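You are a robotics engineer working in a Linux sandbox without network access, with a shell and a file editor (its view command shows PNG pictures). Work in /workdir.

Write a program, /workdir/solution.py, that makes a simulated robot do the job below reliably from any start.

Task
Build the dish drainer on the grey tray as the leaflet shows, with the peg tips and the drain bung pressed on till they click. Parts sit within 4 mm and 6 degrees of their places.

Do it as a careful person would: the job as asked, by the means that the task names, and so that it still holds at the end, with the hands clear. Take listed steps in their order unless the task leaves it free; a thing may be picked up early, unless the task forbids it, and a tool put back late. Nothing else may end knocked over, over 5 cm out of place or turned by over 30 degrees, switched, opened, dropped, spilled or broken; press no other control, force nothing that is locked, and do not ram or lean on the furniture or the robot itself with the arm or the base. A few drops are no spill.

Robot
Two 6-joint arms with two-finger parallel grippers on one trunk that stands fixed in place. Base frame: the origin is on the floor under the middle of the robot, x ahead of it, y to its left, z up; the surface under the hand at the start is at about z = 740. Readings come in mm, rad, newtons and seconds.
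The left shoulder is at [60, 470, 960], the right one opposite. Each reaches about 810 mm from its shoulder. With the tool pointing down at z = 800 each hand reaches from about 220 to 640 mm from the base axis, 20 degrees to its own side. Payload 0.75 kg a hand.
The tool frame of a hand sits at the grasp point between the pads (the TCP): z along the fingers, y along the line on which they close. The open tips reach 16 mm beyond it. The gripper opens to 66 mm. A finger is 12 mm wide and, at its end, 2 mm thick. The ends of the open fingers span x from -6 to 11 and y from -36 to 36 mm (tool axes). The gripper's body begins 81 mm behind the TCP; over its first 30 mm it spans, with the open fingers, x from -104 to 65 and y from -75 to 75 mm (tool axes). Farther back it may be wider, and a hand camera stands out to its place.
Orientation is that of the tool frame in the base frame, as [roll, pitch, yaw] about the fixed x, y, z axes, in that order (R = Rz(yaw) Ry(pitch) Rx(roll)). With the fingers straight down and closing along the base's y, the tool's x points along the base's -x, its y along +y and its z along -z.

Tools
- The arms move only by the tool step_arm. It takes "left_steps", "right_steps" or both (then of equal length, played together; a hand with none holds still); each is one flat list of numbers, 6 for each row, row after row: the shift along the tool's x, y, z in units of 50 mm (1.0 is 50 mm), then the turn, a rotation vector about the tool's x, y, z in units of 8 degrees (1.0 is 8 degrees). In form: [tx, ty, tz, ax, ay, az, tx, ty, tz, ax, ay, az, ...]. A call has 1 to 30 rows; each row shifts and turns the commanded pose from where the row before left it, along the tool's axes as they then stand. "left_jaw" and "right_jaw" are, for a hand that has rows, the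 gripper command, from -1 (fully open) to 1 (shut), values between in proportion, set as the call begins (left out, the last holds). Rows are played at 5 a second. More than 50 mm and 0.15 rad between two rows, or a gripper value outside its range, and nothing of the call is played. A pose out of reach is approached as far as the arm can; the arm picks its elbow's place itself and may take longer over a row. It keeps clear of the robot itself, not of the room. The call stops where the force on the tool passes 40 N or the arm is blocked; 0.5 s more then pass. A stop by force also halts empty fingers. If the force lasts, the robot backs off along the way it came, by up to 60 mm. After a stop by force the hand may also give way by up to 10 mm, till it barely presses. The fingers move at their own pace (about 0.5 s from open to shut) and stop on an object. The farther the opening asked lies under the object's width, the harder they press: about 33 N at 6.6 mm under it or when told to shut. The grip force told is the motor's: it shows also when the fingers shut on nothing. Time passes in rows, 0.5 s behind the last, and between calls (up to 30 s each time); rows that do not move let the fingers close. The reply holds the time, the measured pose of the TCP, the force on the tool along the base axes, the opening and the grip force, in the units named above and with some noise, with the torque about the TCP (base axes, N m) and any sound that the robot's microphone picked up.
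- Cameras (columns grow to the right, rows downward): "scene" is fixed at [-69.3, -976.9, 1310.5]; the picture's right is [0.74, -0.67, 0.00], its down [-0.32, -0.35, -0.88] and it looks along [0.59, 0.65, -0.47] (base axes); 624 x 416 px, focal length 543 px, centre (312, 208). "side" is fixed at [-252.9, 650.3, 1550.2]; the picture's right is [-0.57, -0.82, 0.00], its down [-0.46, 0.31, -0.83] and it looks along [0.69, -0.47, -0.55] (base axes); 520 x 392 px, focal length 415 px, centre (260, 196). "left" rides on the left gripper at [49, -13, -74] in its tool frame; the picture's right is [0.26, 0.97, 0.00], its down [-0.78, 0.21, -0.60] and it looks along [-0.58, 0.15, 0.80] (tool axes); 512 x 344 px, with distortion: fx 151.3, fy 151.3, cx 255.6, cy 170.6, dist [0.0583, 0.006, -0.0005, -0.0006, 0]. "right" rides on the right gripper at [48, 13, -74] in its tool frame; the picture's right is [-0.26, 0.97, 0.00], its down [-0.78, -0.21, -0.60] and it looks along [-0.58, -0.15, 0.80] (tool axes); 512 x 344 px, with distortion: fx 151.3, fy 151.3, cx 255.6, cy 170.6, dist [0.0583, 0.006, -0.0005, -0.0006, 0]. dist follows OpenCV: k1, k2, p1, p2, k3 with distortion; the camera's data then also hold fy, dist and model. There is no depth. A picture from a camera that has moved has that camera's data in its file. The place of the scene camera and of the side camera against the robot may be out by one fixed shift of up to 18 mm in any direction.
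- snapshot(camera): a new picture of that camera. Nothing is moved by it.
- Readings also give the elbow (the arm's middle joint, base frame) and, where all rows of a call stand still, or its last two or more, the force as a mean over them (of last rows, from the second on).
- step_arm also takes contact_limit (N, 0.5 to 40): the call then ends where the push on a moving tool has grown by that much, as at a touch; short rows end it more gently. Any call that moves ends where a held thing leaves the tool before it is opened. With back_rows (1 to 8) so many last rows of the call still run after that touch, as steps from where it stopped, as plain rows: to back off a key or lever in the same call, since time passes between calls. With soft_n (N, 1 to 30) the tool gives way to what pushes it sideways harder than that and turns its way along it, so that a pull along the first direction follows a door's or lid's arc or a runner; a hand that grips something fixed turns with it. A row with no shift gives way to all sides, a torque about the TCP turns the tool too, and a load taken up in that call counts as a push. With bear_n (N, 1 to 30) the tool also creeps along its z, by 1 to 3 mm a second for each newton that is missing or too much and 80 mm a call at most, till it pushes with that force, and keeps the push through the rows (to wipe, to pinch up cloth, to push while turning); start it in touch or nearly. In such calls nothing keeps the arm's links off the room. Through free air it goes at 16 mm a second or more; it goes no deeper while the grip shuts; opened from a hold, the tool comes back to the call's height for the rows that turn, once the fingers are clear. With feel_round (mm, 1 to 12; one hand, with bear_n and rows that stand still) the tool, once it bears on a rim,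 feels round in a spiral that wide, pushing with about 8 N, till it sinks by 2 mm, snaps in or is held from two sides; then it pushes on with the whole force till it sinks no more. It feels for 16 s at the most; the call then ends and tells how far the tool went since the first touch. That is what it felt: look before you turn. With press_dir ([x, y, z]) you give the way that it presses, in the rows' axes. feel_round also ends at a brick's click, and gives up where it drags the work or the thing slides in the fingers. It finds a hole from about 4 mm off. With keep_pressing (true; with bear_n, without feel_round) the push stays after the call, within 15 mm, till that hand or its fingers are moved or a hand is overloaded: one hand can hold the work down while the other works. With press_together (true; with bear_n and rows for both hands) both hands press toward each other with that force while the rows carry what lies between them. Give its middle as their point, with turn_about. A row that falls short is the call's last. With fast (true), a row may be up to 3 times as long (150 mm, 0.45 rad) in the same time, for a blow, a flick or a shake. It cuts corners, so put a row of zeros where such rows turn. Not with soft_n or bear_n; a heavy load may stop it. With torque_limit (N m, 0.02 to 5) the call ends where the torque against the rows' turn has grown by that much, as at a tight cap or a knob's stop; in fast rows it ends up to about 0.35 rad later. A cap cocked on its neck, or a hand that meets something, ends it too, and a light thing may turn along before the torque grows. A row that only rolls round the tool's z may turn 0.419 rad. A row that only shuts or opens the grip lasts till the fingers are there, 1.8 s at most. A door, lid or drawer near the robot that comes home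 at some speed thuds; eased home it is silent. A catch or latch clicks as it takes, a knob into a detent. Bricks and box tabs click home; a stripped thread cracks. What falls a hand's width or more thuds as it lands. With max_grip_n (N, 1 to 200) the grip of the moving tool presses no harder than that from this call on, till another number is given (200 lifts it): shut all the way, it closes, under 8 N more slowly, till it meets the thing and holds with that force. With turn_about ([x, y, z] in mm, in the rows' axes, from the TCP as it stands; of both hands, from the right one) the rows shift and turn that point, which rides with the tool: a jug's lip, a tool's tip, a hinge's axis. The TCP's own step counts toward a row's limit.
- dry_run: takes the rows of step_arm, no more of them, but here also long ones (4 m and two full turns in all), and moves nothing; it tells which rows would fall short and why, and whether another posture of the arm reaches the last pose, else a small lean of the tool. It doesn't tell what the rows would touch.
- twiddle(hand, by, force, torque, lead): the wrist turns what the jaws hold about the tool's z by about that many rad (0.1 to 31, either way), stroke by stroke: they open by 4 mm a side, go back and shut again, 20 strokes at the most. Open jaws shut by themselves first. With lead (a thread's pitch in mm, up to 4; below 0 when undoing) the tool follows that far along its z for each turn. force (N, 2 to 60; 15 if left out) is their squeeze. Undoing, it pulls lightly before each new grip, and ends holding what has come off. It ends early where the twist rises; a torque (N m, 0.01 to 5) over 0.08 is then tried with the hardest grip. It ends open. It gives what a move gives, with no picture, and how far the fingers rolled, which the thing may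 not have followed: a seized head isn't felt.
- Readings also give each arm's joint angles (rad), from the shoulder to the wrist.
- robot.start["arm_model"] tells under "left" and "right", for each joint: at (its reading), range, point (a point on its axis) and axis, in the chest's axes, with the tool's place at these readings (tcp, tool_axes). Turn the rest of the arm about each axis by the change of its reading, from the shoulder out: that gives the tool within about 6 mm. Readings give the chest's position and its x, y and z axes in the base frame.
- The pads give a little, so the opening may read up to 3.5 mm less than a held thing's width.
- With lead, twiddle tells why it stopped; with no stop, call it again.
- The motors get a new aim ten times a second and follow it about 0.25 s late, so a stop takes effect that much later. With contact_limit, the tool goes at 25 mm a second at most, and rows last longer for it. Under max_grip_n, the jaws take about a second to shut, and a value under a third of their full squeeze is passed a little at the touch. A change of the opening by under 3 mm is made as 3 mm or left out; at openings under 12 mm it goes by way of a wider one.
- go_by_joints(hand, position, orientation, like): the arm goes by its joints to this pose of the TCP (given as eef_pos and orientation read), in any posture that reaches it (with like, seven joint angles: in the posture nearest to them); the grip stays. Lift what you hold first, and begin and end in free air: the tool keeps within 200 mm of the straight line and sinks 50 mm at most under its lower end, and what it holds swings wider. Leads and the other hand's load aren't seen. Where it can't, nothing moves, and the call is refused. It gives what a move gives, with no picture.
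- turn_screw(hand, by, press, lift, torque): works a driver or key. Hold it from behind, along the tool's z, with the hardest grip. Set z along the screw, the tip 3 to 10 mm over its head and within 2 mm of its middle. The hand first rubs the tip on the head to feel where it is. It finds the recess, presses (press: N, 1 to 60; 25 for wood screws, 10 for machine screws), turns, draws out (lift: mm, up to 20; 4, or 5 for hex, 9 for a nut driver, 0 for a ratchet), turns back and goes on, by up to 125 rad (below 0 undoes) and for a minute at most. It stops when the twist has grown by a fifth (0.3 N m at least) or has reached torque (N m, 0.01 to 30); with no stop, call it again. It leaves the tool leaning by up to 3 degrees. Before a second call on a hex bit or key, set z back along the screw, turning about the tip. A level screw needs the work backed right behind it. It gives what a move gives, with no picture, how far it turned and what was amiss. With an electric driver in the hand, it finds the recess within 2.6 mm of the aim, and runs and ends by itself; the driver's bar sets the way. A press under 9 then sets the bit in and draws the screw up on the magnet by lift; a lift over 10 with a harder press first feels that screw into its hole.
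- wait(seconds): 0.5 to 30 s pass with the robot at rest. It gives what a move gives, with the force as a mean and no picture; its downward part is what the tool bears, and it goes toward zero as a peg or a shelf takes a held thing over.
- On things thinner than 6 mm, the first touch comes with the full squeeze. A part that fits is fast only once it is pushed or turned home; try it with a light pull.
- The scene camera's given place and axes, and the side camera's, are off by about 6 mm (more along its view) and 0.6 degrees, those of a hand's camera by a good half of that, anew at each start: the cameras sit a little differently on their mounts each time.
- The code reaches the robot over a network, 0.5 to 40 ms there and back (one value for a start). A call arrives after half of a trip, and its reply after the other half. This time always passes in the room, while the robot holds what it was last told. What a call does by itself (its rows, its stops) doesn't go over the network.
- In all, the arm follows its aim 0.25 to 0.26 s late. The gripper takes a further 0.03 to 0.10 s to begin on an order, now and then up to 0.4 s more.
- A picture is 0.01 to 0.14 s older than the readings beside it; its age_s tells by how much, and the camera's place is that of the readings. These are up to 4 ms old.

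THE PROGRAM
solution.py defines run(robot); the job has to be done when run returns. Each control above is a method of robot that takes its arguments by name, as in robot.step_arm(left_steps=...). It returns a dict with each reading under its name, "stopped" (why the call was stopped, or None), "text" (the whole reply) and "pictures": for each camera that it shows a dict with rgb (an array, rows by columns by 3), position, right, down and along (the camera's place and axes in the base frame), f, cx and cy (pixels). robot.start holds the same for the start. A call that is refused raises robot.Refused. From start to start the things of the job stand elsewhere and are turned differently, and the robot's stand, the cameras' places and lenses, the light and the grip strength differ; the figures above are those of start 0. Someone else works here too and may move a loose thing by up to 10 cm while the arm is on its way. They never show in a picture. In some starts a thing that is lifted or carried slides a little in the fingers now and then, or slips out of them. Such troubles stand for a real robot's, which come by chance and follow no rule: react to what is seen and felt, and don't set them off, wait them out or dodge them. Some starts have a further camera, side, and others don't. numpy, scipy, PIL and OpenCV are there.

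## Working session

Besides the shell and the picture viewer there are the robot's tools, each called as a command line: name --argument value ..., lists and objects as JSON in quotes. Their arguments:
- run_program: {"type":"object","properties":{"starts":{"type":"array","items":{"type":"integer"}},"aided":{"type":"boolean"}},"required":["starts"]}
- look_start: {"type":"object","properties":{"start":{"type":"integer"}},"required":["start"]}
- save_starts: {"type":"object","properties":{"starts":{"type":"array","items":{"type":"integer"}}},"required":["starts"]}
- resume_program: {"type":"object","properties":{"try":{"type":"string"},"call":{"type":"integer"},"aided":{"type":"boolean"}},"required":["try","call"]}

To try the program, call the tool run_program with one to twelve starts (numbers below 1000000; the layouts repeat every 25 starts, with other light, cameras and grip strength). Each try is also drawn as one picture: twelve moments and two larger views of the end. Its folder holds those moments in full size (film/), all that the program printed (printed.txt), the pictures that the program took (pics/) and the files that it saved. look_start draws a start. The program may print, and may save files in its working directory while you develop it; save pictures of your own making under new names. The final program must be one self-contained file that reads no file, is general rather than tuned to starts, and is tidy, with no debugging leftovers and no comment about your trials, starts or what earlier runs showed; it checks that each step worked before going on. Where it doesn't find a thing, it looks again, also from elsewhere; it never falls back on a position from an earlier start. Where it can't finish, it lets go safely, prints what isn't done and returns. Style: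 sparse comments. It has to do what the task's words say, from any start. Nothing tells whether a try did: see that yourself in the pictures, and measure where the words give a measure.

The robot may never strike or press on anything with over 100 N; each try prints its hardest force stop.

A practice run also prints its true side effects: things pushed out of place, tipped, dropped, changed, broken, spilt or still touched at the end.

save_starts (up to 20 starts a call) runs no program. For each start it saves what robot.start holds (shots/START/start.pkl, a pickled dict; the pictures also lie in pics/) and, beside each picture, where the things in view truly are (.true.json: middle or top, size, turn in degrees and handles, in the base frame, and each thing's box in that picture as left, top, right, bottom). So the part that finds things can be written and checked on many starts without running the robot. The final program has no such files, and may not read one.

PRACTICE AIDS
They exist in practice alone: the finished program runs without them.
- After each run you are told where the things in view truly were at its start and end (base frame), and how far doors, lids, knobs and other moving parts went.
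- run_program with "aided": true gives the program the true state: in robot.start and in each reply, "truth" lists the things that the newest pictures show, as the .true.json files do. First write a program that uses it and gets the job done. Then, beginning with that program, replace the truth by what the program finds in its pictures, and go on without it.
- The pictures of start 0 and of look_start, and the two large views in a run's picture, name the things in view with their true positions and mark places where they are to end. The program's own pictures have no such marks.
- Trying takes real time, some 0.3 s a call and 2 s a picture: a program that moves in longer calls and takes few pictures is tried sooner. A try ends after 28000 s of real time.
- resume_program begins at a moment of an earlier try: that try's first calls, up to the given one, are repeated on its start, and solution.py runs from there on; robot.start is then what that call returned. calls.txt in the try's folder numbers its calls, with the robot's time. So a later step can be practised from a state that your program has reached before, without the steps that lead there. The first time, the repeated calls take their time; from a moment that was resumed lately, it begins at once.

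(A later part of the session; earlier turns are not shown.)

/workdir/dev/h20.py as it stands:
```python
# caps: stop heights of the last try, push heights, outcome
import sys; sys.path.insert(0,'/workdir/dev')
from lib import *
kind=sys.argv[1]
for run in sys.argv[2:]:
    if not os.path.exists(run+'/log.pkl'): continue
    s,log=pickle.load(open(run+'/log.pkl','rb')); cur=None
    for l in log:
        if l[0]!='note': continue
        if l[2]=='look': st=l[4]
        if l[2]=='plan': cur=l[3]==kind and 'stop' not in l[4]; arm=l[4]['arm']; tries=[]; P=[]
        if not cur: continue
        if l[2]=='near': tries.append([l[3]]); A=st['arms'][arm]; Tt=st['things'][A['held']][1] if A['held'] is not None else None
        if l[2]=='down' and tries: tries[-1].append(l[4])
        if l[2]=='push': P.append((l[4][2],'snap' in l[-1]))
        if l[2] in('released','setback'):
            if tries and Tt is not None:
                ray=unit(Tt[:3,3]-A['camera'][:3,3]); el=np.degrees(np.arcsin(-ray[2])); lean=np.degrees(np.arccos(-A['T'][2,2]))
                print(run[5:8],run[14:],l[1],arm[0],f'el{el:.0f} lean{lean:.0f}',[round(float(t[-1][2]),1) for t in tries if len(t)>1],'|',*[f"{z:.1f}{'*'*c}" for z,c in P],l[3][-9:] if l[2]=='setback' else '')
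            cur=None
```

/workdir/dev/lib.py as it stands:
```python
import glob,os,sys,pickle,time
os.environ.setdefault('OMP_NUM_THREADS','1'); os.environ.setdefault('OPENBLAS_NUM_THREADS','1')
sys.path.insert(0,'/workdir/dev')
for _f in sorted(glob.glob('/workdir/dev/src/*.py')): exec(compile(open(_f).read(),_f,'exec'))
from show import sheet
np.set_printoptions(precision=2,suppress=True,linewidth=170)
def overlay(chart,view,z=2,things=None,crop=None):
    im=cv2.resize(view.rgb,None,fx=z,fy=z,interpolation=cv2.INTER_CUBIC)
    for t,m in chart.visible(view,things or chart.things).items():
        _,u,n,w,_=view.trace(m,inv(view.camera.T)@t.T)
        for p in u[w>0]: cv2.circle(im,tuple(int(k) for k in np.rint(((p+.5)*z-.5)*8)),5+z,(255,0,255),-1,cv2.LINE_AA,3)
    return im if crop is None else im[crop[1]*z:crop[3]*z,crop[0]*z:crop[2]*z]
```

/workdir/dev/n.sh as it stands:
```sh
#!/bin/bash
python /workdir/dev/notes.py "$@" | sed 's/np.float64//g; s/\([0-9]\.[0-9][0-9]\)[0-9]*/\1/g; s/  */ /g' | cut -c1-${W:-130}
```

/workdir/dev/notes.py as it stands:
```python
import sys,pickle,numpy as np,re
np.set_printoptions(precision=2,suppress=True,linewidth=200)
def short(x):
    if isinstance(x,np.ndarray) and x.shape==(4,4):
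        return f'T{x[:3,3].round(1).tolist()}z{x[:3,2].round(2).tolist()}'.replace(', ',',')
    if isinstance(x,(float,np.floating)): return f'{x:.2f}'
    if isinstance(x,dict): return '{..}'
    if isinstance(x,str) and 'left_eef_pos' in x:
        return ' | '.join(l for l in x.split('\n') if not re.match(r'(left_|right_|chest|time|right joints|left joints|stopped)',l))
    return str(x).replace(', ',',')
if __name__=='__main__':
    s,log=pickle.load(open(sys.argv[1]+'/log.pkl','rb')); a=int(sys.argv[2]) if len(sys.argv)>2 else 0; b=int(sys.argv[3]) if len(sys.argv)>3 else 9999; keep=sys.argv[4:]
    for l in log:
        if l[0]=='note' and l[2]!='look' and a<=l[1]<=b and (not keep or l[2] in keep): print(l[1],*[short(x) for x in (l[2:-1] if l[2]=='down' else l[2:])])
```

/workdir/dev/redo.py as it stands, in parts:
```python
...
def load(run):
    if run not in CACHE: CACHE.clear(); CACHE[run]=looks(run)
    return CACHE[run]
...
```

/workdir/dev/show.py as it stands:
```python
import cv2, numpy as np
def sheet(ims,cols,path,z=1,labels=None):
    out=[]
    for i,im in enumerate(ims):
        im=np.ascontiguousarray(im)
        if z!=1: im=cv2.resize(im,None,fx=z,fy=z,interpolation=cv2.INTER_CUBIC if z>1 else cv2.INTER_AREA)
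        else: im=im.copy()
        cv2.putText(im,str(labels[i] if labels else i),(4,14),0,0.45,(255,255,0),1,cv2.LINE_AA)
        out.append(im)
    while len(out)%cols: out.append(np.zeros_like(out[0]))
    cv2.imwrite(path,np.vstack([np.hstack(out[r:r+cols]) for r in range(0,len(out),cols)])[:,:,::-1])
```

```bash
cd /workdir && cat dev/src/b_shapes.py
```

```text
FULL = 2 * np.pi
ANY, BRIGHT, DARK, WARM, PALE, COOL, GREEN, RED, LIT = range(9)
TINTS = np.array([[0, 0, 0], [1, 1, 1], [-1, -1, -1], [3, 1, -4], [4, 2.5, -1.5], [-1, -2, 3], [-3, 3, 0], [3, -3, 0]], np.float32) / 3


class Shape:
    """The edges of a thing that show in a picture, and the solids that hide what lies behind it.

    A mark is a point on an edge: place, direction, the two faces' normals, radius (on a rod's outline),
    length, and how the inside differs in colour across a crease and across the outline (LIT: the upper face is brighter).
    """

    def __init__(self, tint):
        self.tint, self.marks, self.rods = tint, np.zeros((0, 16)), np.zeros((0, 7))
        self.hulls, self.corners, self.probes = [], [], np.zeros((0, 4))

    @property
    def middle(self):
        return (self.probes[:, :3].min(0) + self.probes[:, :3].max(0)) / 2

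    @property
    def size(self):
        return np.ptp(self.probes[:, :3], axis=0).max()

    def probe(self, a, b, radius, spacing):
        """Balls along a line, by which the thing's distance from others is taken."""
        points = np.linspace(a, b, int(norm(b - a) / spacing) + 2)
        self.probes = np.unique(np.vstack([self.probes, np.c_[points, np.full(len(points), radius)].round(2)]), axis=0)

    def mark(self, points, along, face, other, radius, length, crease, outline):
        columns = [np.broadcast_to(v, points.shape) for v in (points, along, face, other)]
        rest = np.tile([radius, length, crease, self.tint if outline is None else outline], (len(points), 1))
        self.marks = np.vstack([self.marks, np.hstack(columns + [rest])])

    def line(self, a, b, face, other, count, crease=ANY, outline=None):
        a, b = np.array(a, float), np.array(b, float)
        along = unit(np.cross(face, other))
        share = (np.arange(count)[:, None] + 0.5) / count
        self.mark(a + (b - a) * share, along, face, other, 0, norm(b - a) / count, crease, outline)

    def ring(self, centre, radius, count, up=1, wall=1, crease=BRIGHT, outline=None, arc=(0, 2 * np.pi)):
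        """A round edge of a face that looks up or down; its wall looks outward (1) or inward (-1)."""
        angle = arc[0] + (np.arange(count) + 0.5) / count * (arc[1] - arc[0])
        out = np.c_[np.cos(angle), np.sin(angle), np.zeros(count)]
        other = out if wall > 0 else EZ * up
        self.mark(centre + radius * out, np.cross(EZ * up, out * wall), EZ * up, other, 0,
                  radius * (arc[1] - arc[0]) / count, crease, outline)

    def rod(self, a, b, radius, count, outline=None):
        a, b = np.array(a, float), np.array(b, float)
        self.rods = np.vstack([self.rods, np.r_[a, b, radius]])
        if radius < 6.5 and norm(b - a) > 8:
            self.probe(a + unit(b - a) * radius, b - unit(b - a) * radius, radius, 5)
        else:
            for angle in np.linspace(0, FULL, int(radius / 2) + 5, endpoint=False):
                out = radius * np.array([np.cos(angle), np.sin(angle), 0])
                self.probe(a + out, b + out, 0, 20)
        for side in (1, -1) if count else ():
            points = a + (b - a) * (np.arange(count)[:, None] + 0.5) / count
            self.mark(points, side * unit(b - a), 0, 0, radius, norm(b - a) / count, ANY, outline)

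    def hull(self, corners, spacing=20):
        corners = np.array(corners, float)
        planes = np.unique(ConvexHull(corners).equations.round(4), axis=0)
        self.corners.append(corners)
        self.hulls.append(planes)
        touching = np.abs(corners @ planes[:, :3].T + planes[:, 3]) < 0.05
        for i, j in itertools.combinations(range(len(corners)), 2):
            if (touching[i] & touching[j]).sum() > 1:
                self.probe(corners[i], corners[j], 0, spacing)

    def box(self, low, high, counts):
        self.hull(list(itertools.product(*zip(low, high))))
        for (i, j, k), si, sj in itertools.product(((2, 1, 0), (2, 0, 1), (0, 1, 2)), (0, 1), (0, 1)):
            a = np.array(low, float)
            a[i], a[j] = (low, high)[si][i], (low, high)[sj][j]
            b = a.copy()
            b[k] = high[k]
            self.line(a, b, np.eye(3)[i] * (2 * si - 1), np.eye(3)[j] * (2 * sj - 1), counts[k], LIT)

    def rounded(self, low, high, radius, z, counts, **style):
        (x0, y0), (x1, y1) = np.add(low, radius), np.subtract(high, radius)
        corners = np.array([(x1, y1, z), (x0, y1, z), (x0, y0, z), (x1, y0, z)], float)
        for i, out in enumerate((EY, -EX, -EY, EX)):
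            self.ring(corners[i], radius, 4, arc=(i * np.pi / 2, (i + 1) * np.pi / 2), **style)
            self.line(corners[i] + out * radius, corners[(i + 1) % 4] + out * radius, EZ, out, counts[i % 2], **style)


class D:
    floor, rim_z, rim_x, rim_y, rim_r = 5, 15, 160, 110, 17.4
    pin_r, pin_top, pin_z, pin_h = 4.2, 3, 17, 22
    hx, hy0, hy1, hp, py, pp = -36, -76, 20, 104, 80, 118
    ring_x, ring_y, ring_r, ring_ri, ring_z = 118, -58, 32.2, 28.7, 18
    boss_x, boss_y, boss_r, boss_ri, boss_z = 122, 28, 8, 4, 13.3
    pinhole, hole, peghole = 4.63, 3.2, 6.2
    ho_x0, ho_x1, ho_y, ho_z = -147.4, 64.8, 104, 22
    mat_x0, mat_x1, mat_y0, mat_y1 = -250.3, 77.5, -749, 129.5
    hoop_w, hoop_z, hoop_c, hoop_r = 48, 88, 23.3, 3
    peg_r, peg_top = 6, 5.2
    tip_r, tip_z, tip_r1, tip_r2, tip_ri, peg_h = 10, 11.4, 10, 8, 6.3, 117.3
    cup_ri, str_t, str_r, knob_r, knob_z, knob_z2 = 25, 4, 3.9, 8.1, 78.7, 87.6
    bung_r, bung_z, bung_r2, bung_h, bung_ri = 12, 11, 5.9, 21.2, 8.3
    fax, faz, fbx, fbz, ffx, ffy, fox, foy, fay = 4.7, 16.4, -4.7, 14.7, -29.4, 7.6, 16.8, 24.3, 2.3


def tray_shape():
    s = Shape(COOL)
    s.rounded((-D.rim_x, -D.rim_y), (D.rim_x, D.rim_y), D.rim_r, D.rim_z, (50, 34), crease=BRIGHT)
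    s.hull(list(itertools.product((-156, 156), (-106, 106), (0, D.floor))))
    pins = [(D.hx + g * D.hp, y) for g in (-1, 1) for y in (D.hy0, D.hy1)] + [(g * D.pp, D.py) for g in (-1, 1)]
    for x, y in pins:
        s.rod((x, y, D.floor), (x, y, D.pin_z), D.pin_r, 5, ANY)
        s.ring((x, y, D.pin_h), D.pin_top, 10, outline=BRIGHT)
    s.ring((D.ring_x, D.ring_y, D.ring_z), D.ring_r, 60, outline=BRIGHT)
    s.ring((D.ring_x, D.ring_y, D.ring_z), D.ring_ri, 56, wall=-1)
    s.ring((D.boss_x, D.boss_y, D.boss_z), D.boss_r, 20, outline=BRIGHT)
    s.ring((D.boss_x, D.boss_y, D.boss_z), D.boss_ri, 12, wall=-1)
    s.probes = np.vstack([s.probes, s.marks[:, :4] * [1, 1, 1, 0]])
    return s


def rail_shape(tint, length, width, height, holes):
    s = Shape(tint)
    s.box((-length / 2, -width / 2, 0), (length / 2, width / 2, height), (50, 5, 4))
    for x, radius in holes:
        s.ring((x, 0, height), radius, 14, wall=-1)
    return s


def bench_shape(mat, holder):
    """The green mat, the packing block on it, or both; from the middle of the hoops."""
    s = Shape(PALE)
    if mat:
        s.rounded((D.mat_x0, D.mat_y0), (D.mat_x1, D.mat_y1), 15, 0, (55, 145), crease=BRIGHT, outline=GREEN)
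    if holder:
        s.box((D.ho_x0, -D.ho_y, 0), (D.ho_x1, D.ho_y, D.ho_z), (40, 40, 4))
    if holder and not mat:
        for x, y in itertools.product((-D.hoop_w, D.hoop_w), range(-85, 86, 34)):
            s.ring((x, y, D.ho_z), 3.3, 10, wall=-1)
        for y in (-65, 0, 65):
            s.ring((-126, y, D.ho_z), 6.3, 16, wall=-1)
    return s


def hoop_shape():
    s = Shape(ANY)
    bend = [(D.hoop_w - D.hoop_c * (1 - np.cos(a)), D.hoop_z - D.hoop_c * (1 - np.sin(a))) for a in np.linspace(0, np.pi / 2, 5)]
    half = [(D.hoop_w, 2)] + bend
    path = half + [(-x, z) for x, z in half[::-1]]
    for (x0, z0), (x1, z1) in zip(path, path[1:]):
        s.rod((x0, 0, z0), (x1, 0, z1), D.hoop_r, 24 if np.hypot(x1 - x0, z1 - z0) > 20 else 4)
    for x in (-D.hoop_w, D.hoop_w):
        s.ring((x, 0, 0.6), 1.9, 8, up=-1, crease=ANY)
        s.probe(np.array([x, 0, 3]), np.array([x, 0, 4]), D.hoop_r, 5)
    return s


def stack_shape(tint, *steps):
    """A round thing from its steps: bottom, top, and the radius at each of the two."""
    s = Shape(tint)
    for z0, z1, r0, r1 in steps:
        count, inner = int(r0 * 1.2) + 16, ANY if z0 else None
        s.rod((0, 0, z0), (0, 0, z1), (r0 + r1) / 2, int((z1 - z0) / 3) + 1, inner)
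        s.ring((0, 0, z0), r0, count, up=-1, crease=LIT, outline=inner)
        s.ring((0, 0, z1), r1, count, crease=LIT, outline=inner)
    return s


def finger_shape(side):
    """From the pad's plane; it looks toward -y if side is 1."""
    s, flip = Shape(DARK), np.array([1, side, 1])
    tip, heel, back, knee = np.array([(D.fax, 0, D.faz), (D.fbx, 0, D.fbz), (D.ffx, D.ffy, -60), (D.fox, D.foy, -38)]) * flip
    thick = EY * side * D.fay
    s.hull([tip, heel, back, knee, tip + thick, heel + thick, flip * (18.7, 5.7, -40), flip * (-20, 25, -60)])
    s.hull([flip * (x, y, z) for x, z in ((18.7, -39), (25, -44), (27.5, -51), (25, -58), (19.5, -61), (-19, -60)) for y in (6, 24)])
    s.hull([flip * c for c in itertools.product((-20, 19.5), (7, 25), (-81, -60))])
    for a, b, out, count in ((tip + thick, blend_points(tip + thick, knee, 0.55), EY * side + EX, 16), (tip, heel, EZ, 4),
                             (heel, blend_points(heel, back, 0.85), -EX - EY * side, 20)):
        eye = np.array([48, -side * 20, -74]) - a
        along = unit(b - a) * np.sign(np.cross(b - a, eye) @ out)
        s.mark(a + (b - a) * (np.arange(count)[:, None] + 0.5) / count, along, unit(eye), unit(eye), 0, norm(b - a) / count, DARK, DARK)
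    return s


def blocks_shape(spacing, *blocks):
    s = Shape(ANY)
    for spans in blocks:
        s.hull(list(itertools.product(*spans)), spacing)
    return s


def room_shape():
    """The table, the mat and the leaflet, from the middle of the hoops."""
    s = blocks_shape(1e4, ((-330, 600), (-1200, 1200), (-60, TABLE_Z - MAT_Z)), ((D.mat_x0, D.mat_x1), (D.mat_y0, D.mat_y1), (-20, 0)))
    s.hull([(x, y, z) for x, z in ((115, -10), (400, -10), (255, 280), (400, 280)) for y in (-480, 50)], 1e4)
    return s


def blend_points(a, b, share):
    return a + (b - a) * share


def make_shapes():
    cup = stack_shape(COOL, (0, 72, 28, 28))
    cup.ring((0, 0, 72), D.cup_ri, 40, wall=-1)
    tip = stack_shape(RED, (0, D.tip_z, D.tip_r, D.tip_r), (D.tip_z, 16, D.tip_r1, D.tip_r2))
    tip.ring((0, 0, 0), D.tip_ri, 20, up=-1, wall=-1)
    bung = stack_shape(DARK, (0, D.bung_z, D.bung_r, D.bung_r), (D.bung_z, D.bung_h, D.bung_r2, D.bung_r2))
    bung.ring((0, 0, 0), D.bung_ri, 20, up=-1, wall=-1)
    peg = stack_shape(ANY, (0, D.peg_h, D.peg_r, D.peg_r))
    peg.marks[peg.marks[:, 2] == 0, 15] = WARM
    return {
        'bench': bench_shape(True, True), 'mat': bench_shape(True, False), 'holder': bench_shape(False, True),
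        'tray': tray_shape(), 'hoop': hoop_shape(), 'peg': peg, 'cup': cup, 'tip': tip, 'bung': bung,
        'hoop rail': rail_shape(PALE, 230, 22, 22, [(x, D.hole) for x in range(-85, 86, 34)] + [(x, D.pinhole) for x in (-D.hp, D.hp)]),
        'peg rail': rail_shape(WARM, 260, 26, 24, [(x, D.peghole) for x in (-85, 0, 85)] + [(x, D.pinhole) for x in (-D.pp, D.pp)]),
        'strainer': stack_shape(ANY, (0, D.str_t, 24, 24), (D.str_t, D.knob_z, D.str_r, D.str_r), (D.knob_z, D.knob_z2, D.knob_r, D.knob_r)),
        'finger+': finger_shape(1), 'finger-': finger_shape(-1), 'room': room_shape(),
        'rim': blocks_shape(1e4, *[((-160, 160), (105 * side, 110 * side), (0, 15)) for side in (1, -1)],
                            *[((155 * side, 160 * side), (-110, 110), (0, 15)) for side in (1, -1)]),
        'stand': blocks_shape(1e4, ((-200, 195), (-660, 660), (600, 840))),
        'forearm': blocks_shape(40, ((-42, 42), (-45, 45), (-30, 300))),
        'palm': blocks_shape(25, ((-36, 27), (-78, 78), (-120, -79)), ((-110, -30), (-28, 28), (-160, -100)),
                             ((20, 68), (-32, 32), (-100, -65)), ((-42, 42), (-45, 45), (-245, -120)))}


SHAPES = make_shapes()


def squeezed(kind, share):
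    """The shape of a soft round thing that is pressed along y to that share of its width."""
    shape = copy.deepcopy(SHAPES[kind])
    shape.marks[:, [1, 4, 12]] *= share
    shape.rods[:, 6] *= share
    return shape


def placed(kind, T, margin=0):
    return SimpleNamespace(T=T, shape=SHAPES[kind], margin=margin)


def hand_parts(opening, T=np.eye(4), margin=0):
    return [placed(kind, T @ pose(EY * side * opening / 2), margin) for kind, side in (('palm', 0), ('finger+', 1), ('finger-', -1))]
```

```bash
cd /workdir && python dev/h20.py bung runs/013_* runs/014_* runs/015_* runs/016_* 2>&1 | cut -c1-200 | head -70; W=170 bash dev/n.sh runs/017_start176 890 1000 plan side near down push setback; 
```

```text
013 79 816 r el70 lean47 [5.7] | 5.1 3.1 -0.6* 
013 85 782 r el87 lean28 [8.6, 6.7, 8.1, 9.2, 5.9, 8.4, 9.1, 6.4] | not go in
013 85 844 r el74 lean13 [6.2, 5.5] | 5.1 4.4 3.2 -0.2* 
013 92 728 r el78 lean16 [6.6, 5.8] | 5.1 3.6 -0.3* 
013 96 815 r el73 lean10 [6.5, 6.5, 7.0, 3.3] | 
013 98 889 r el76 lean14 [9.4, 5.9, 8.1, 9.6, 9.6, 11.0, 11.4, 11.5] | not go in
013 98 992 r el74 lean11 [8.5, 7.5, 8.1, 8.9, 8.7, 8.9, 9.2, 9.2] | not go in
013 98 1096 r el78 lean16 [6.6, 6.8, 10.3, 11.7, 11.7, 12.6, 12.3, 11.8] | not go in
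013 98 1202 r el76 lean13 [8.0, 7.1, 7.6, 9.0, 8.3, 11.0, 11.2, 11.6] | not go in
014 103 919 r el71 lean47 [5.2] | 4.2 3.5 2.2 1.3 -1.8* 
014 106 1009 r el60 lean2 [5.9] | 5.3 4.4 1.5 1.1 0.7 0.5 not click
014 106 1060 r el60 lean1 [5.4] | 5.2 4.9 4.9 4.5 1.1 -0.2 not click
014 106 1111 r el61 lean1 [3.8] | 3.5 2.3 1.9 -1.4* 
014 112 659 r el63 lean0 [5.7] | 4.9 4.0 3.5 0.5* 
014 123 995 r el66 lean3 [6.8] | 4.7 3.1 0.5* 
015 125 928 r el65 lean2 [8.1, 6.9] | 6.2 5.1 4.3 0.7* 
015 131 1117 r el64 lean2 [6.5] | 5.9 4.2 2.5 -0.0* 
015 136 974 r el74 lean14 [7.4, 6.1] | 5.4 3.7 -0.5* 
015 141 1155 r el64 lean1 [7.3, 7.0] | 6.7 5.5 4.6 1.6* 
015 143 796 r el80 lean18 [9.1, 8.7, 8.6, 7.7, 9.7, 10.4, 11.6, 11.9] | not go in
015 145 809 r el65 lean2 [8.6, 6.0] | 5.0 4.3 0.8* 
016 154 814 r el71 lean47 [6.5] | 5.0 4.1 2.8 2.0 -1.6* 
016 156 854 r el61 lean2 [4.4] | 3.8 2.9 -0.0* 
016 160 1010 r el74 lean14 [8.8, 5.8] | 5.4 4.8 4.0 0.1* 
016 167 722 r el76 lean13 [3.9] | 3.4 2.5 1.8 -2.0* 
016 171 960 r el66 lean4 [6.5] | 5.9 4.7 0.7* 
016 173 1095 r el65 lean2 [7.5, 8.4, 8.0, 8.4] | eld badly
016 173 1144 r el65 lean1 [] | eld badly
016 173 1176 r el69 lean5 [6.3] | 4.3 3.5 -0.7* 
016 174 843 r el64 lean2 [6.2] | 4.7 3.9 3.4 0.7* 
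898 near [0. 0.] [-0.15 -0.07 14.14] 0.58
899 down 9.00 [0.62 0.7 9.93] [-1.9 3. 3.4]
900 down 6.00 [1.68 0.78 9.53] [-1.1 3. 3.9]
901 push 6 [1.18 2.19 5.49] [-2.3 6.7 7.9] 18.40 
902 push 10 [1.45 0.83 3.88] [-1.6 3.2 13.5] 18.40 
903 push 14 [ 0.93 1.51 -0.53] [ 0.3 -1.9 16.6] 18.40 heard: snap
907 plan bung {..}
925 side 5.45 [280 12 290 305 65] 5.44
936 near [0. 0.] [-0.24 -0.33 10.37] 0.77
937 down 5.80 [-0.41 -0.05 9.27] [-7.8 -4. 8. ]
943 near [0. 0.] [-0.3 -0. 10.73] 0.98
944 down 5.80 [-0.78 0.17 8.23] [-7.3 -3.7 6.7]
950 near [1.48 0.61] [ 1.24 0.6 10.67] 0.92
951 down 5.80 [1.6 0.76 8.69] [-2.3 -1.2 5.8]
957 near [-1.48 -0.61] [-1.53 -0.34 11.44] 1.04
958 down 5.80 [-1.8 -0.01 6.84] [ 1.9 -0.6 9.5]
959 down 2.80 [-1.41 0.32 6.73] [-0.5 -1.2 8.8]
960 push 6 [-1.32 0.37 6.6 ] [-7.9 -4.2 11.5] 11.50 
961 push 10 [-1.29 0.36 6.42] [-9.1 -4.2 17.8] 11.50 
962 push 14 [-1.07 0.43 6.28] [-3.5 -1.3 21.3] 11.50 
963 push 18 [-1.37 0.53 5.89] [-9.3 -3.4 22.2] 11.50 
964 push 22 [-1.69 0.91 4.28] [-11.5 -3.4 24.8] 11.80 
965 push 26 [-1.43 0.9 4.07] [-7.3 -1.8 28.5] 11.80 
966 push 30 [-1.21 0.89 3.79] [-9.9 -2.6 31.6] 11.70 
968 setback the bung did not click
970 plan bung {..}
980 near [0. 0.] [ 0.19 -0.5 2.31] 0.90
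981 down -0.50 [-1.24 -0.51 -1.58] [-0.4 -0.4 2.4]
984 plan bung {..}
993 setback the grip missed the bung
```

```bash
cd /workdir && W=170 bash dev/n.sh runs/017_start194 770 880 plan side near down push setback; W=170 bash dev/n.sh runs/017_start185 715 840 plan side near down push setback; cat dev/ov2.py
```

```text
783 side 3.90 [300 26 230 325 45] 5.70
800 near [0. 0.] [ 0.69 -0.9 10.93] 1.10
801 down 5.80 [-0.25 -0.81 7.15] [-1.1 -1.2 4.4]
802 down 2.80 [-0. -0.56 7.06] [-4.6 -4.7 7.6]
803 push 6 [ 0.35 -0.16 6.68] [ 5.7 3.4 12.1] 11.50 
804 push 10 [ 0.34 -0.07 6.6 ] [ 5.8 2.6 15.3] 11.50 
805 push 14 [0.58 0.02 6.4 ] [ 6.4 2.6 17.5] 11.50 
806 push 18 [0.58 0.02 6.3 ] [ 7.7 4. 21.8] 11.50 
807 push 22 [ 0.48 -0.17 6.19] [ 7.7 5. 24.6] 11.50 
808 push 26 [ 0.71 -0.22 5.76] [ 4.2 0.8 29. ] 11.50 
809 push 30 [ 0.72 -0.33 5.64] [ 9.4 5.7 31.9] 11.50 
811 setback the bung did not click
815 plan bung {..}
826 near [0. 0.] [ 0.37 -0.07 2.35] 0.99
827 down -0.50 [-1. 0.53 -0.66] [ 2.2 -0.2 2.8]
830 plan bung {..}
844 side 4.21 [300 26 230 325 45] 4.10
855 near [0. 0.] [-0.29 0.3 10.96] 0.88
856 down 5.80 [-1.06 0.16 7.37] [-4.6 -3.4 5.5]
857 down 2.80 [-0.94 1.25 6.18] [-0.6 -1.1 6.1]
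858 down -0.50 [-0.71 1.85 5.12] [-4. -2.9 8.5]
859 push 6 [-0.71 1.58 4.42] [-5.2 -4.2 9. ] 11.50 
860 push 10 [-0.98 1.39 3.33] [ 3.2 2.8 13. ] 11.50 
861 push 14 [-0.8 1.67 2.35] [ 4.2 4.2 16.9] 11.50 
862 push 18 [-1.35 0.86 -1.56] [ 1.9 1.5 16.4] 11.50 heard: snap
866 plan cup {..}
725 near [0. 0.] [ 0.18 -0.23 14.36] 0.84
726 down 9.00 [-0.57 0.04 9.07] [-0.9 -0.8 3.9]
727 down 6.00 [0.21 0.33 7.96] [1.1 0.6 6.1]
728 down 2.50 [1.57 0.86 7.27] [ 2.1 -0.2 7.1]
729 push 6 [-0.58 0.62 4.2 ] [3.4 0.2 9.4] 18.60 
730 push 10 [-0.09 0.56 2.96] [ 4.4 -0.4 14.5] 18.60 
731 push 14 [-1.24 -0. -1.98] [ 2. 0. 16.7] 18.60 heard: snap
735 plan bung {..}
750 side 14
764 near [0. 0.] [ 0.04 -0.18 12.3 ] 0.43
765 down 5.80 [-0.02 2.45 5.29] [3.1 0.3 9.1]
766 down 2.80 [-0.04 2.46 3.81] [-1.3 -1.2 13.1]
767 down -0.50 [0.17 2.53 3.51] [-4. -1.9 18.1]
768 push 6 [0.45 2.31 3.22] [ 1.6 -1.5 24.5] 11.60 
769 push 10 [0.46 2.27 3.16] [ 2.1 0.1 26.3] 11.60 
770 push 14 [0.54 2.18 2.96] [ 1.6 0.7 30.8] 11.60 
771 push 18 [0.43 2.06 2.95] [ 4.5 1.8 31.1] 11.60 
772 push 22 [0.48 1.92 2.7 ] [ 3.8 2.3 35.7] 11.60 
773 push 26 [0.09 1.72 2.51] [ 8.5 3. 38.5] 11.60 
774 push 30 [-0.3 1.59 2.93] [-3.8 0.1 3.3] 11.60 stops so far: 1, the hardest at 45 N
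776 setback the bung did not click
780 plan bung {..}
789 near [0. 0.] [-0.02 0.28 3.01] 0.71
790 down -0.50 [-1.21 0.7 -0.24] [-1. -0.8 6.2]
793 plan bung {..}
806 side 14
816 near [0. 0.] [-0.11 -0.24 11.43] 0.88
817 down 5.80 [0.16 0.72 5.89] [ 2.1 -0.2 3.3]
818 down 2.80 [0.14 0.67 4.79] [-1.1 -0.6 7.2]
819 down -0.50 [0.96 0.53 2.96] [ 1.1 -1. 9.1]
820 push 6 [0.65 0.43 2.45] [1.5 0.4 9.4] 11.60 stops so far: 1, the hardest at 45 N
821 push 10 [0.72 0.28 1.95] [ 6.1 -0.4 11.2] 11.60 stops so far: 1, the hardest at 45 N
822 push 14 [0.45 0.31 0.69] [ 4.7 0.5 15.1] 11.60 stops so far: 1, the hardest at 45 N
823 push 18 [0.44 0.32 0.18] [ 6.5 0.3 17.3] 11.60 stops so far: 1, the hardest at 45 N
824 push 22 [-0.68 -0.02 -2.88] [ 7.9 0. 22.7] 11.60 heard: snap | stops so far: 1, the hardest at 45 N
828 plan cup {..}
import sys; sys.path.insert(0,'/workdir/dev')
from ov import *
ims=[];lab=[]
for a in sys.argv[1:]:
    r,n=a.split(':'); s,log,L=looks(glob.glob('runs/'+r.replace('_','_start'))[0]); d=not n.endswith('r'); n=max(k for k in L if k<=int(n.rstrip('r')))
    ims.append(draw(*L[n][:3],z=2,crop=(0,0,512,230) if os.environ.get("F") else (70,0,440,210),dots=d)); lab.append(a)
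sheet(ims,2,'dev/v/a.png',labels=lab)
```

```bash
cd /workdir && ls runs/017_start199 runs/017_start199/pics | head -20; sed -n 60,72p runs/017_start199/calls.txt | cut -c1-400; W=200 bash dev/n.sh runs/017_start199 50 80 plan setback find | tail -12; python dev/ov2.py 017_199:63 017_199:66 017_199:74 017_199:78
```

```text
runs/017_start199:
calls.txt
film
film.png
log.pkl
pics
printed.txt
solution.py

runs/017_start199/pics:
000_left.json
000_left.png
000_right.json
000_right.png
000_scene.json
000_scene.png
000_side.json
000_side.png
001_left.json
001_left.png
60 157.2 s snapshot
61 158.8 s step_arm
62 158.8 s snapshot
63 161.0 s step_arm
64 161.0 s snapshot
65 162.2 s go_by_joints
66 163.0 s go_by_joints
67 163.8 s go_by_joints
68 164.9 s go_by_joints
69 165.7 s go_by_joints
70 166.6 s step_arm
71 168.7 s step_arm
72 168.7 s snapshot
53 find tip 23 1.05 T[339.8,-13.6,753.1]z[-0.01,0.0,1.0] 2
53 find bung 24 1.07 T[308.5,-431.9,752.6]z[0.0,-0.0,1.0] 16
57 find bung 24 1.09 T[308.7,-431.2,753.0]z[0.01,-0.05,1.0] 2
57 plan hoop rail {..}
```

View /workdir/dev/v/a.png

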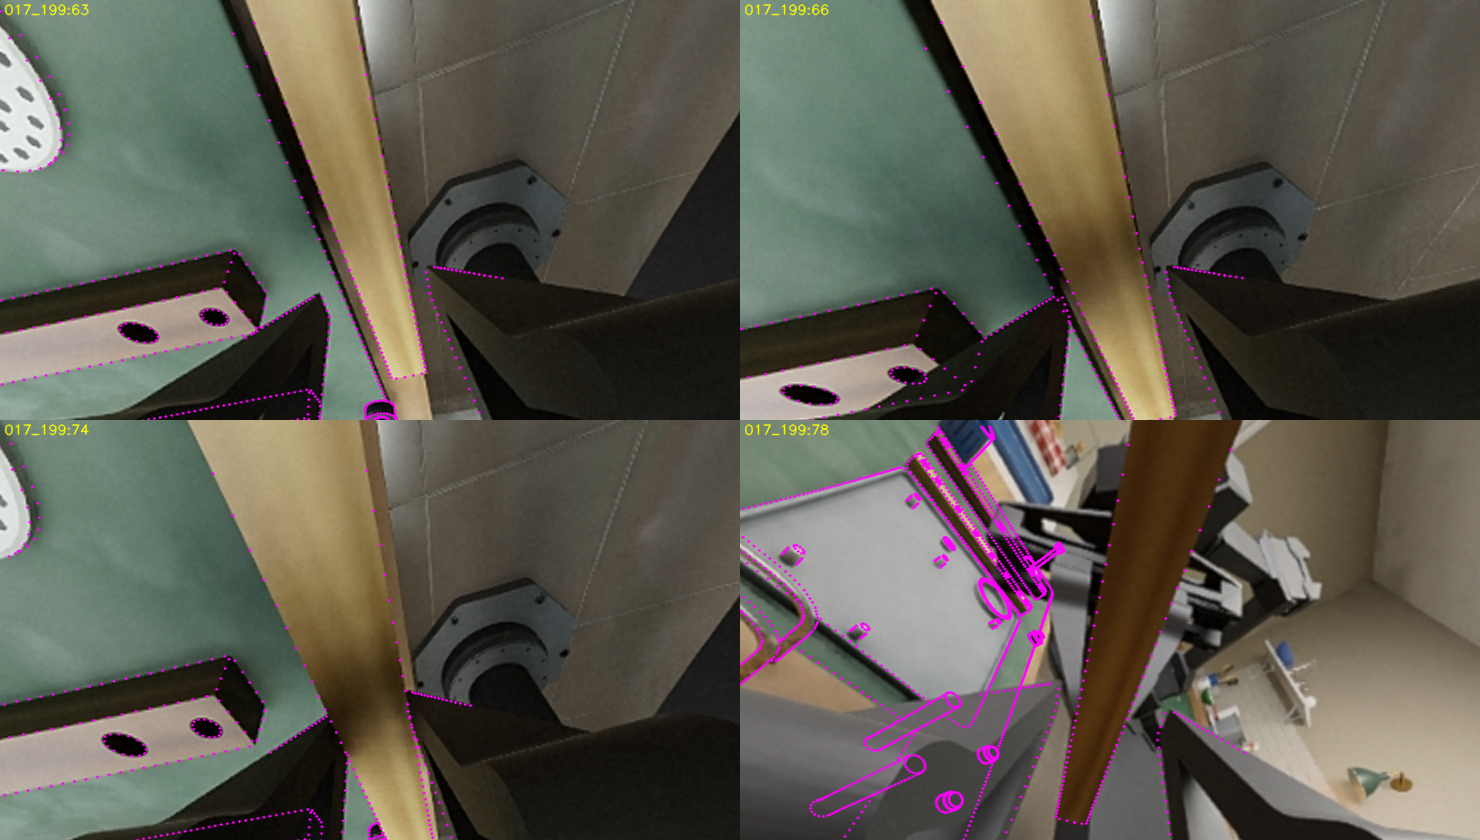

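```bash
cd /workdir && cat > dev/j1.py <<'EOF'
import sys; sys.path.insert(0,'/workdir/dev')
from lib import *
run,a,b,hand=sys.argv[1],int(sys.argv[2]),int(sys.argv[3]),sys.argv[4]
s,log=pickle.load(open(run+'/log.pkl','rb'))
np.set_printoptions(precision=2,suppress=True,linewidth=200)
for l in log:
    if a<=l[1]<=b:
        if l[0]=='call' and l[2]!='snapshot':
            r=l[4]; print(l[1],l[2],np.round(l[3].get('position',[0]),1),r[hand+'_eef_pos'],r[hand+'_ft_force'],r[hand+'_width'],r['stopped'], np.array(r[hand+'_joint angles']))
        if l[0]=='note' and l[2]=='look':
            st=l[4]; A=st['arms'][hand]; print(l[1],'look',A['T'][:3,3],A['T'][:3,2],A['T'][:3,1],[(st['things'][i][0],st['things'][i][1][:3,3],st['things'][i][1][:3,2]) for i in l[5]])
        if l[0]=='note' and l[2]=='plan': print(l[1],l[3],l[4]['cost'],l[4]['tool'][:3,3],l[4]['tool'][:3,2],l[4]['grip']['depth'],l[4]['grip']['opening'])
EOF
python dev/j1.py runs/017_start199 57 74 right
```

```text
57 look [ 314.24 -450.64  817.98] [ 0.12 -0.06 -0.99] [0.84 0.54 0.07] []
57 hoop rail 12.054959720589563 [ 278.89 -577.5   762.21] [-0.    0.26 -0.97] 9 35.0
58 step_arm [0] [277.9, -585.1, 860.9] [-0.3, -1.7, 3.5] 35.1 None [-0.65  0.    0.    2.33  0.24  1.   -2.37]
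59 step_arm [0] [277.7, -585.0, 860.0] [0.4, -0.7, 2.3] 35.1 None [-0.65  0.    0.    2.33  0.24  1.   -2.37]
60 look [ 280.06 -588.11  859.71] [-0.    0.26 -0.97] [-1.   -0.01  0.  ] []
61 step_arm [0] [277.4, -586.7, 805.8] [0.0, -1.9, 2.6] 35.1 None [-0.66  0.17  0.    2.38  0.29  0.79 -2.45]
62 look [ 279.59 -590.23  805.35] [-0.    0.26 -0.97] [-1.   -0.02  0.  ] [('hoop rail', array([ 290.23, -604.99,  753.56]), array([-1.  , -0.01,  0.  ]))]
63 step_arm [0] [277.0, -578.3, 773.2] [1.1, -2.3, 1.8] 35.1 None [-0.63  0.27  0.    2.41  0.34  0.66 -2.49]
64 look [ 279.02 -581.83  772.6 ] [-0.    0.26 -0.97] [-1.   -0.01 -0.  ] [('hoop rail', array([ 290.22, -605.05,  753.57]), array([-1.  , -0.01,  0.  ]))]
65 go_by_joints [ 285.5 -583.5  780.7] [279.1, -579.3, 774.4] [-1.2, 1.2, -2.8] 35.1 None [-0.63  0.27  0.    2.4   0.34  0.67 -2.49]
66 go_by_joints [ 276.8 -572.8  761.7] [280.6, -578.2, 767.6] [-3.2, -3.6, 29.0] 34.2 None [-0.63  0.29  0.    2.4   0.36  0.63 -2.5 ]
67 go_by_joints [ 285.6 -582.5  776.8] [279.1, -576.8, 768.9] [-1.1, 0.7, -4.5] 35.1 None [-0.63  0.29  0.    2.4   0.35  0.65 -2.5 ]
68 go_by_joints [ 275.  -569.9  757.5] [280.4, -577.6, 767.5] [-4.4, -0.9, 11.6] 34.5 stopped (right hand): the force on the tool passed its limit at 48 N (the readings are from after the stop); the commanded pose is now the measured one [-0.63  0.28  0.    2.41  0.36  0.63 -2.51]
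69 go_by_joints [ 281.4 -576.9  766.2] [280.4, -577.6, 767.5] [-4.6, -0.2, 12.5] 34.5 None [-0.63  0.28  0.    2.41  0.36  0.63 -2.51]
70 step_arm [0] [281.2, -577.4, 767.4] [-0.6, -0.2, 8.5] 21.3 None [-0.62  0.29  0.    2.41  0.37  0.63 -2.51]
71 step_arm [0] [281.1, -577.7, 800.3] [-0.3, 1.1, -5.7] 21.3 None [-0.62  0.17  0.    2.4   0.31  0.75 -2.44]
72 look [ 283.35 -581.35  800.1 ] [ 0.01  0.25 -0.97] [-1.   -0.01 -0.01] [('hoop rail', array([ 294.25, -606.57,  786.95]), array([-1.  ,  0.01, -0.01]))]
73 step_arm [0] [505.3, -277.6, 964.8] [-6.1, -1.2, -0.8] 21.3 None [0.12 0.31 0.   1.69 0.93 1.07 0.27]
74 step_arm [0] [406.1, 41.1, 999.3] [0.7, 0.4, 1.1] 21.3 None [0.69 0.64 0.   1.33 1.52 1.04 2.08]
```

```bash
cd /workdir && cat dev/g1.py; cat dev/redo.py; W=200 bash dev/n.sh runs/017_start193 480 560 plan setback find | tail -12; grep -n "ROUND\b.*=\|SNAPPING *=\|^PROPPED\|^RESTS\|^LEANS" dev/src/*.py | head; cat dev/src/e_find.py | head -40
```

```text
"""per-grip setting costs for hoops in a layout"""
import sys; sys.path.insert(0,'/workdir/dev')
from fake import *
np.set_printoptions(precision=0,suppress=True,linewidth=200)
def desc(g,arm=None):
    G=g.T; pinch=carry(G,EZ*g.depth); lean=np.arctan2(-G[0,2],-G[2,2])/DEG; roll=np.arcsin(G[2,1])/DEG
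    return f"x{pinch[0]:4.0f} z{pinch[2]:3.0f} lean{lean:4.0f} roll{roll:4.0f}"+(f" cam{(G@arm.camera.local)[:3,3]}" if arm else '')
def setup(st,upto):
    r=Fake(st); w=B(r); w.st=st; w.out=[]; w.missing,w.clicked,w.failures=set(),set(),collections.Counter(); w.survey(); w.steps=w.list_steps()
    for s in w.steps[:upto]:
        p=sorted(w.free(s.kind),key=lambda t:t.T[1,3])[0]; p.attach(w.mat,inv(w.mat.T)@w.seat(s),[1]*6); s.part=p; w.pin(s,p)
    return w
if __name__=='__main__':
  for st in map(int,sys.argv[2:]):
    w=setup(st,3+int(sys.argv[1])); s=w.steps[3+int(sys.argv[1])]; goal=w.seat(s); t=sorted(w.free('hoop'),key=lambda t:t.T[1,3])[0]
    print('layout',st,'tray',w.tray.T[:3,3],round(np.arctan2(w.tray.T[1,0],w.tray.T[0,0])/DEG),'seat',goal[:3,3],'hoop',t.T[:3,3])
    for arm in w.arms:
        cl=np.array(usual_clumsiness(arm,'hoop')); c,tools=w.offers(arm,t,goal,34,None,cl)
        for i in np.argsort(c)[:9 if arm is w.right else 1]:
            if c[i]<NEVER: print('  ',arm.hand[0],f'{c[i]:.1f} own {GRIPS["hoop"][i].cost:.1f} clumsy {cl[i]:.1f} blind {blindness(arm,"hoop",GRIPS["hoop"][i]):.2f} strain {strain(arm,tools[i]):.1f}',desc(GRIPS['hoop'][i],arm))
"""world_at(run,n): the map as logged at the last look before call n (poses only); views_at: frozen views."""
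from ov import *
CACHE={}
def load(run):
    if run not in CACHE: CACHE.clear(); CACHE[run]=looks(run)
    return CACHE[run]
def world_at(run,n):
    s,log,L=load(run)
    class R:
        start=s
        def snapshot(self,camera): return s
    w=Builder(R()); st=L[max(k for k in L if k<=n)][2]
    for a in w.arms:
        d=st['arms'][a.hand]; a.errors=np.r_[d['bias'],np.zeros(6)]
        a.read([l[4] for l in log if l[0]=='call' and l[1]<=n and 'left_width' in l[4]][-1]); a.camera.local=inv(d['T'])@d['camera']
    for (k,T,m,sh),lost in list(zip(st['things'],st['lost']))[4:]:
        if k in('bench','mat'): t=w.mat=Thing(w,'mat',None,T,[0]*6)
        else: t=Thing(w,k,w.mat,inv(w.mat.T)@T,[1,1,1,.01,.01,.01]); t.lost=lost
    if not w.parts('holder'): Thing(w,'holder',w.mat,pose(),[0]*6)
    w.holder,w.tray=w.parts('holder')[0],w.parts('tray')[0]
    for a in w.arms:
        d=st['arms'][a.hand]
        if d['held'] is not None: t=a.held=w.things[d['held']]; t.attach(a,inv(d['T'])@t.T,[1,1,1,.01,.01,.01])
    w.missing=set(); w.log=log
    return w
def views_at(run,ns,w,freeze=False):
    L=load(run)[2]; out=[]
    for n in ns:
        pic,hand,st,_=L[n]; v=View(decode(pic),Fixture(w.mat,st['arms'][hand]['camera'])); v.size=np.array([512,344]); i=0 if hand=='left' else 2
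        v.fingers=[SimpleNamespace(kind=k,T=T,margin=1.5,shape=SHAPES[k]) for k,T,_,_ in st['things'][i:i+2]]; out.append(w.freeze(v) if freeze else v)
    return out
def crop(w,v,t,r=40,size=200,dots=True):
    u=np.clip(v.project(carry(inv(v.camera.T),middle(t))).astype(int),r,v.size-r-1)
    return cv2.resize(overlay(w,v,3,[t] if dots else [w.mat],(u[0]-r,u[1]-r,u[0]+r,u[1]+r)),(size,size),interpolation=cv2.INTER_AREA)
485 plan peg {..}
521 plan tip {..}
dev/src/e_find.py:10:RESTS = {kind: [(lying(kind, EX * tilt * DEG), span) for tilt, span in ways] for kind, ways in {
dev/src/e_find.py:14:RESTS.update(bench=[(pose(), 30 * DEG)], holder=[(lying('holder', 0 * EX), 90 * DEG)])
dev/src/e_find.py:15:PROPPED = {'hoop': [(lying('hoop', EX * tilt * DEG), FULL) for tilt in (12, 22, 30, 38, 45, 52, 58, 64, 70, 76, 83)],
dev/src/e_find.py:17:SNAPPING = ('tip', 'bung')
dev/src/e_find.py:18:ROUND = SNAPPING + ('cup', 'strainer')
dev/src/e_find.py:19:LEANS = {kind: [(pose(turn=EZ * yaw) @ lying(kind, EX * tilt * DEG), 0.04 * (tilt > 0) + 0.2 * (tilt > 120 and kind not in SNAPPING))
dev/src/i_plan.py:98:TURNS = {kind: pose(turn=EZ * np.linspace(0, FULL, 24 if kind in ROUND + ('peg',) else 2, endpoint=False)[:, None]) for kind in GRIPS}
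def lying(kind, turn):
    """The pose in which a thing, turned so, touches a surface at height 0."""
    T = pose(turn=turn)
    marks, probes = moved_marks(SHAPES[kind].marks, T), SHAPES[kind].probes
    lowest = min(marks[:, 2].min(), (carry(T, probes[:, :3])[:, 2] - probes[:, 3]).min())
    middle = (marks[:, :3].min(0) + marks[:, :3].max(0)) / 2
    return pose((-middle[0], -middle[1], -lowest)) @ T


RESTS = {kind: [(lying(kind, EX * tilt * DEG), span) for tilt, span in ways] for kind, ways in {
    'tray': [(0, FULL)], 'hoop rail': [(0, np.pi), (90, np.pi)], 'peg rail': [(0, np.pi), (90, np.pi)],
    'hoop': [(90, FULL)], 'peg': [(90, np.pi)], 'tip': [(0, 0), (180, 0), (90, FULL)], 'bung': [(0, 0), (180, 0), (90, FULL)],
    'cup': [(0, 0), (90, FULL)], 'strainer': [(0, 0), (100.5, FULL)]}.items()}
RESTS.update(bench=[(pose(), 30 * DEG)], holder=[(lying('holder', 0 * EX), 90 * DEG)])
PROPPED = {'hoop': [(lying('hoop', EX * tilt * DEG), FULL) for tilt in (12, 22, 30, 38, 45, 52, 58, 64, 70, 76, 83)],
           'peg': [(lying('peg', EX * tilt * DEG), FULL) for tilt in (62, 68, 74, 80, 85)]}
SNAPPING = ('tip', 'bung')
ROUND = SNAPPING + ('cup', 'strainer')
LEANS = {kind: [(pose(turn=EZ * yaw) @ lying(kind, EX * tilt * DEG), 0.04 * (tilt > 0) + 0.2 * (tilt > 120 and kind not in SNAPPING))
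                for tilt in range(0, 181, 15) for yaw in np.linspace(0, FULL, int(23 * np.sin(tilt * DEG)) + 1, endpoint=False)]
         for kind in ROUND}
UNSEEN = 30
CHROMA = (np.eye(3) - 1 / 3) * np.sqrt(2) + 1 / (3 * np.sqrt(3))


def from_above(kind, rest, count):
    """Some of the edges that a thing at rest shows from above: points, outward bearings and tints."""
    marks, eye = SHAPES[kind].marks, np.array([1.0, 2, 1e4])
    points, along, tint, facing = outline(moved_marks(marks, rest), eye, EZ)
    shown = (facing > 0) & (np.abs(along[:, 2]) < 0.5) & ~hidden(eye, points, [placed(kind, rest, -0.3)])
    ways = (shown * np.sqrt(marks[:, 13]))[:, None] * along[:, :2] ** 2
    share = np.cumsum(ways @ ways.sum(0) ** -0.5)
    pick = np.searchsorted(share, (np.arange(count) + 0.5) / count * share[-1])
    return points[pick], np.arctan2(-along[pick, 0], along[pick, 1]), np.where('rail' in kind, BRIGHT, tint[pick])


class Mosaic:
    """The edges of some frozen views, laid on level planes, in which things are sought."""

    def __init__(self, views, low, high, cell=2.5):
```

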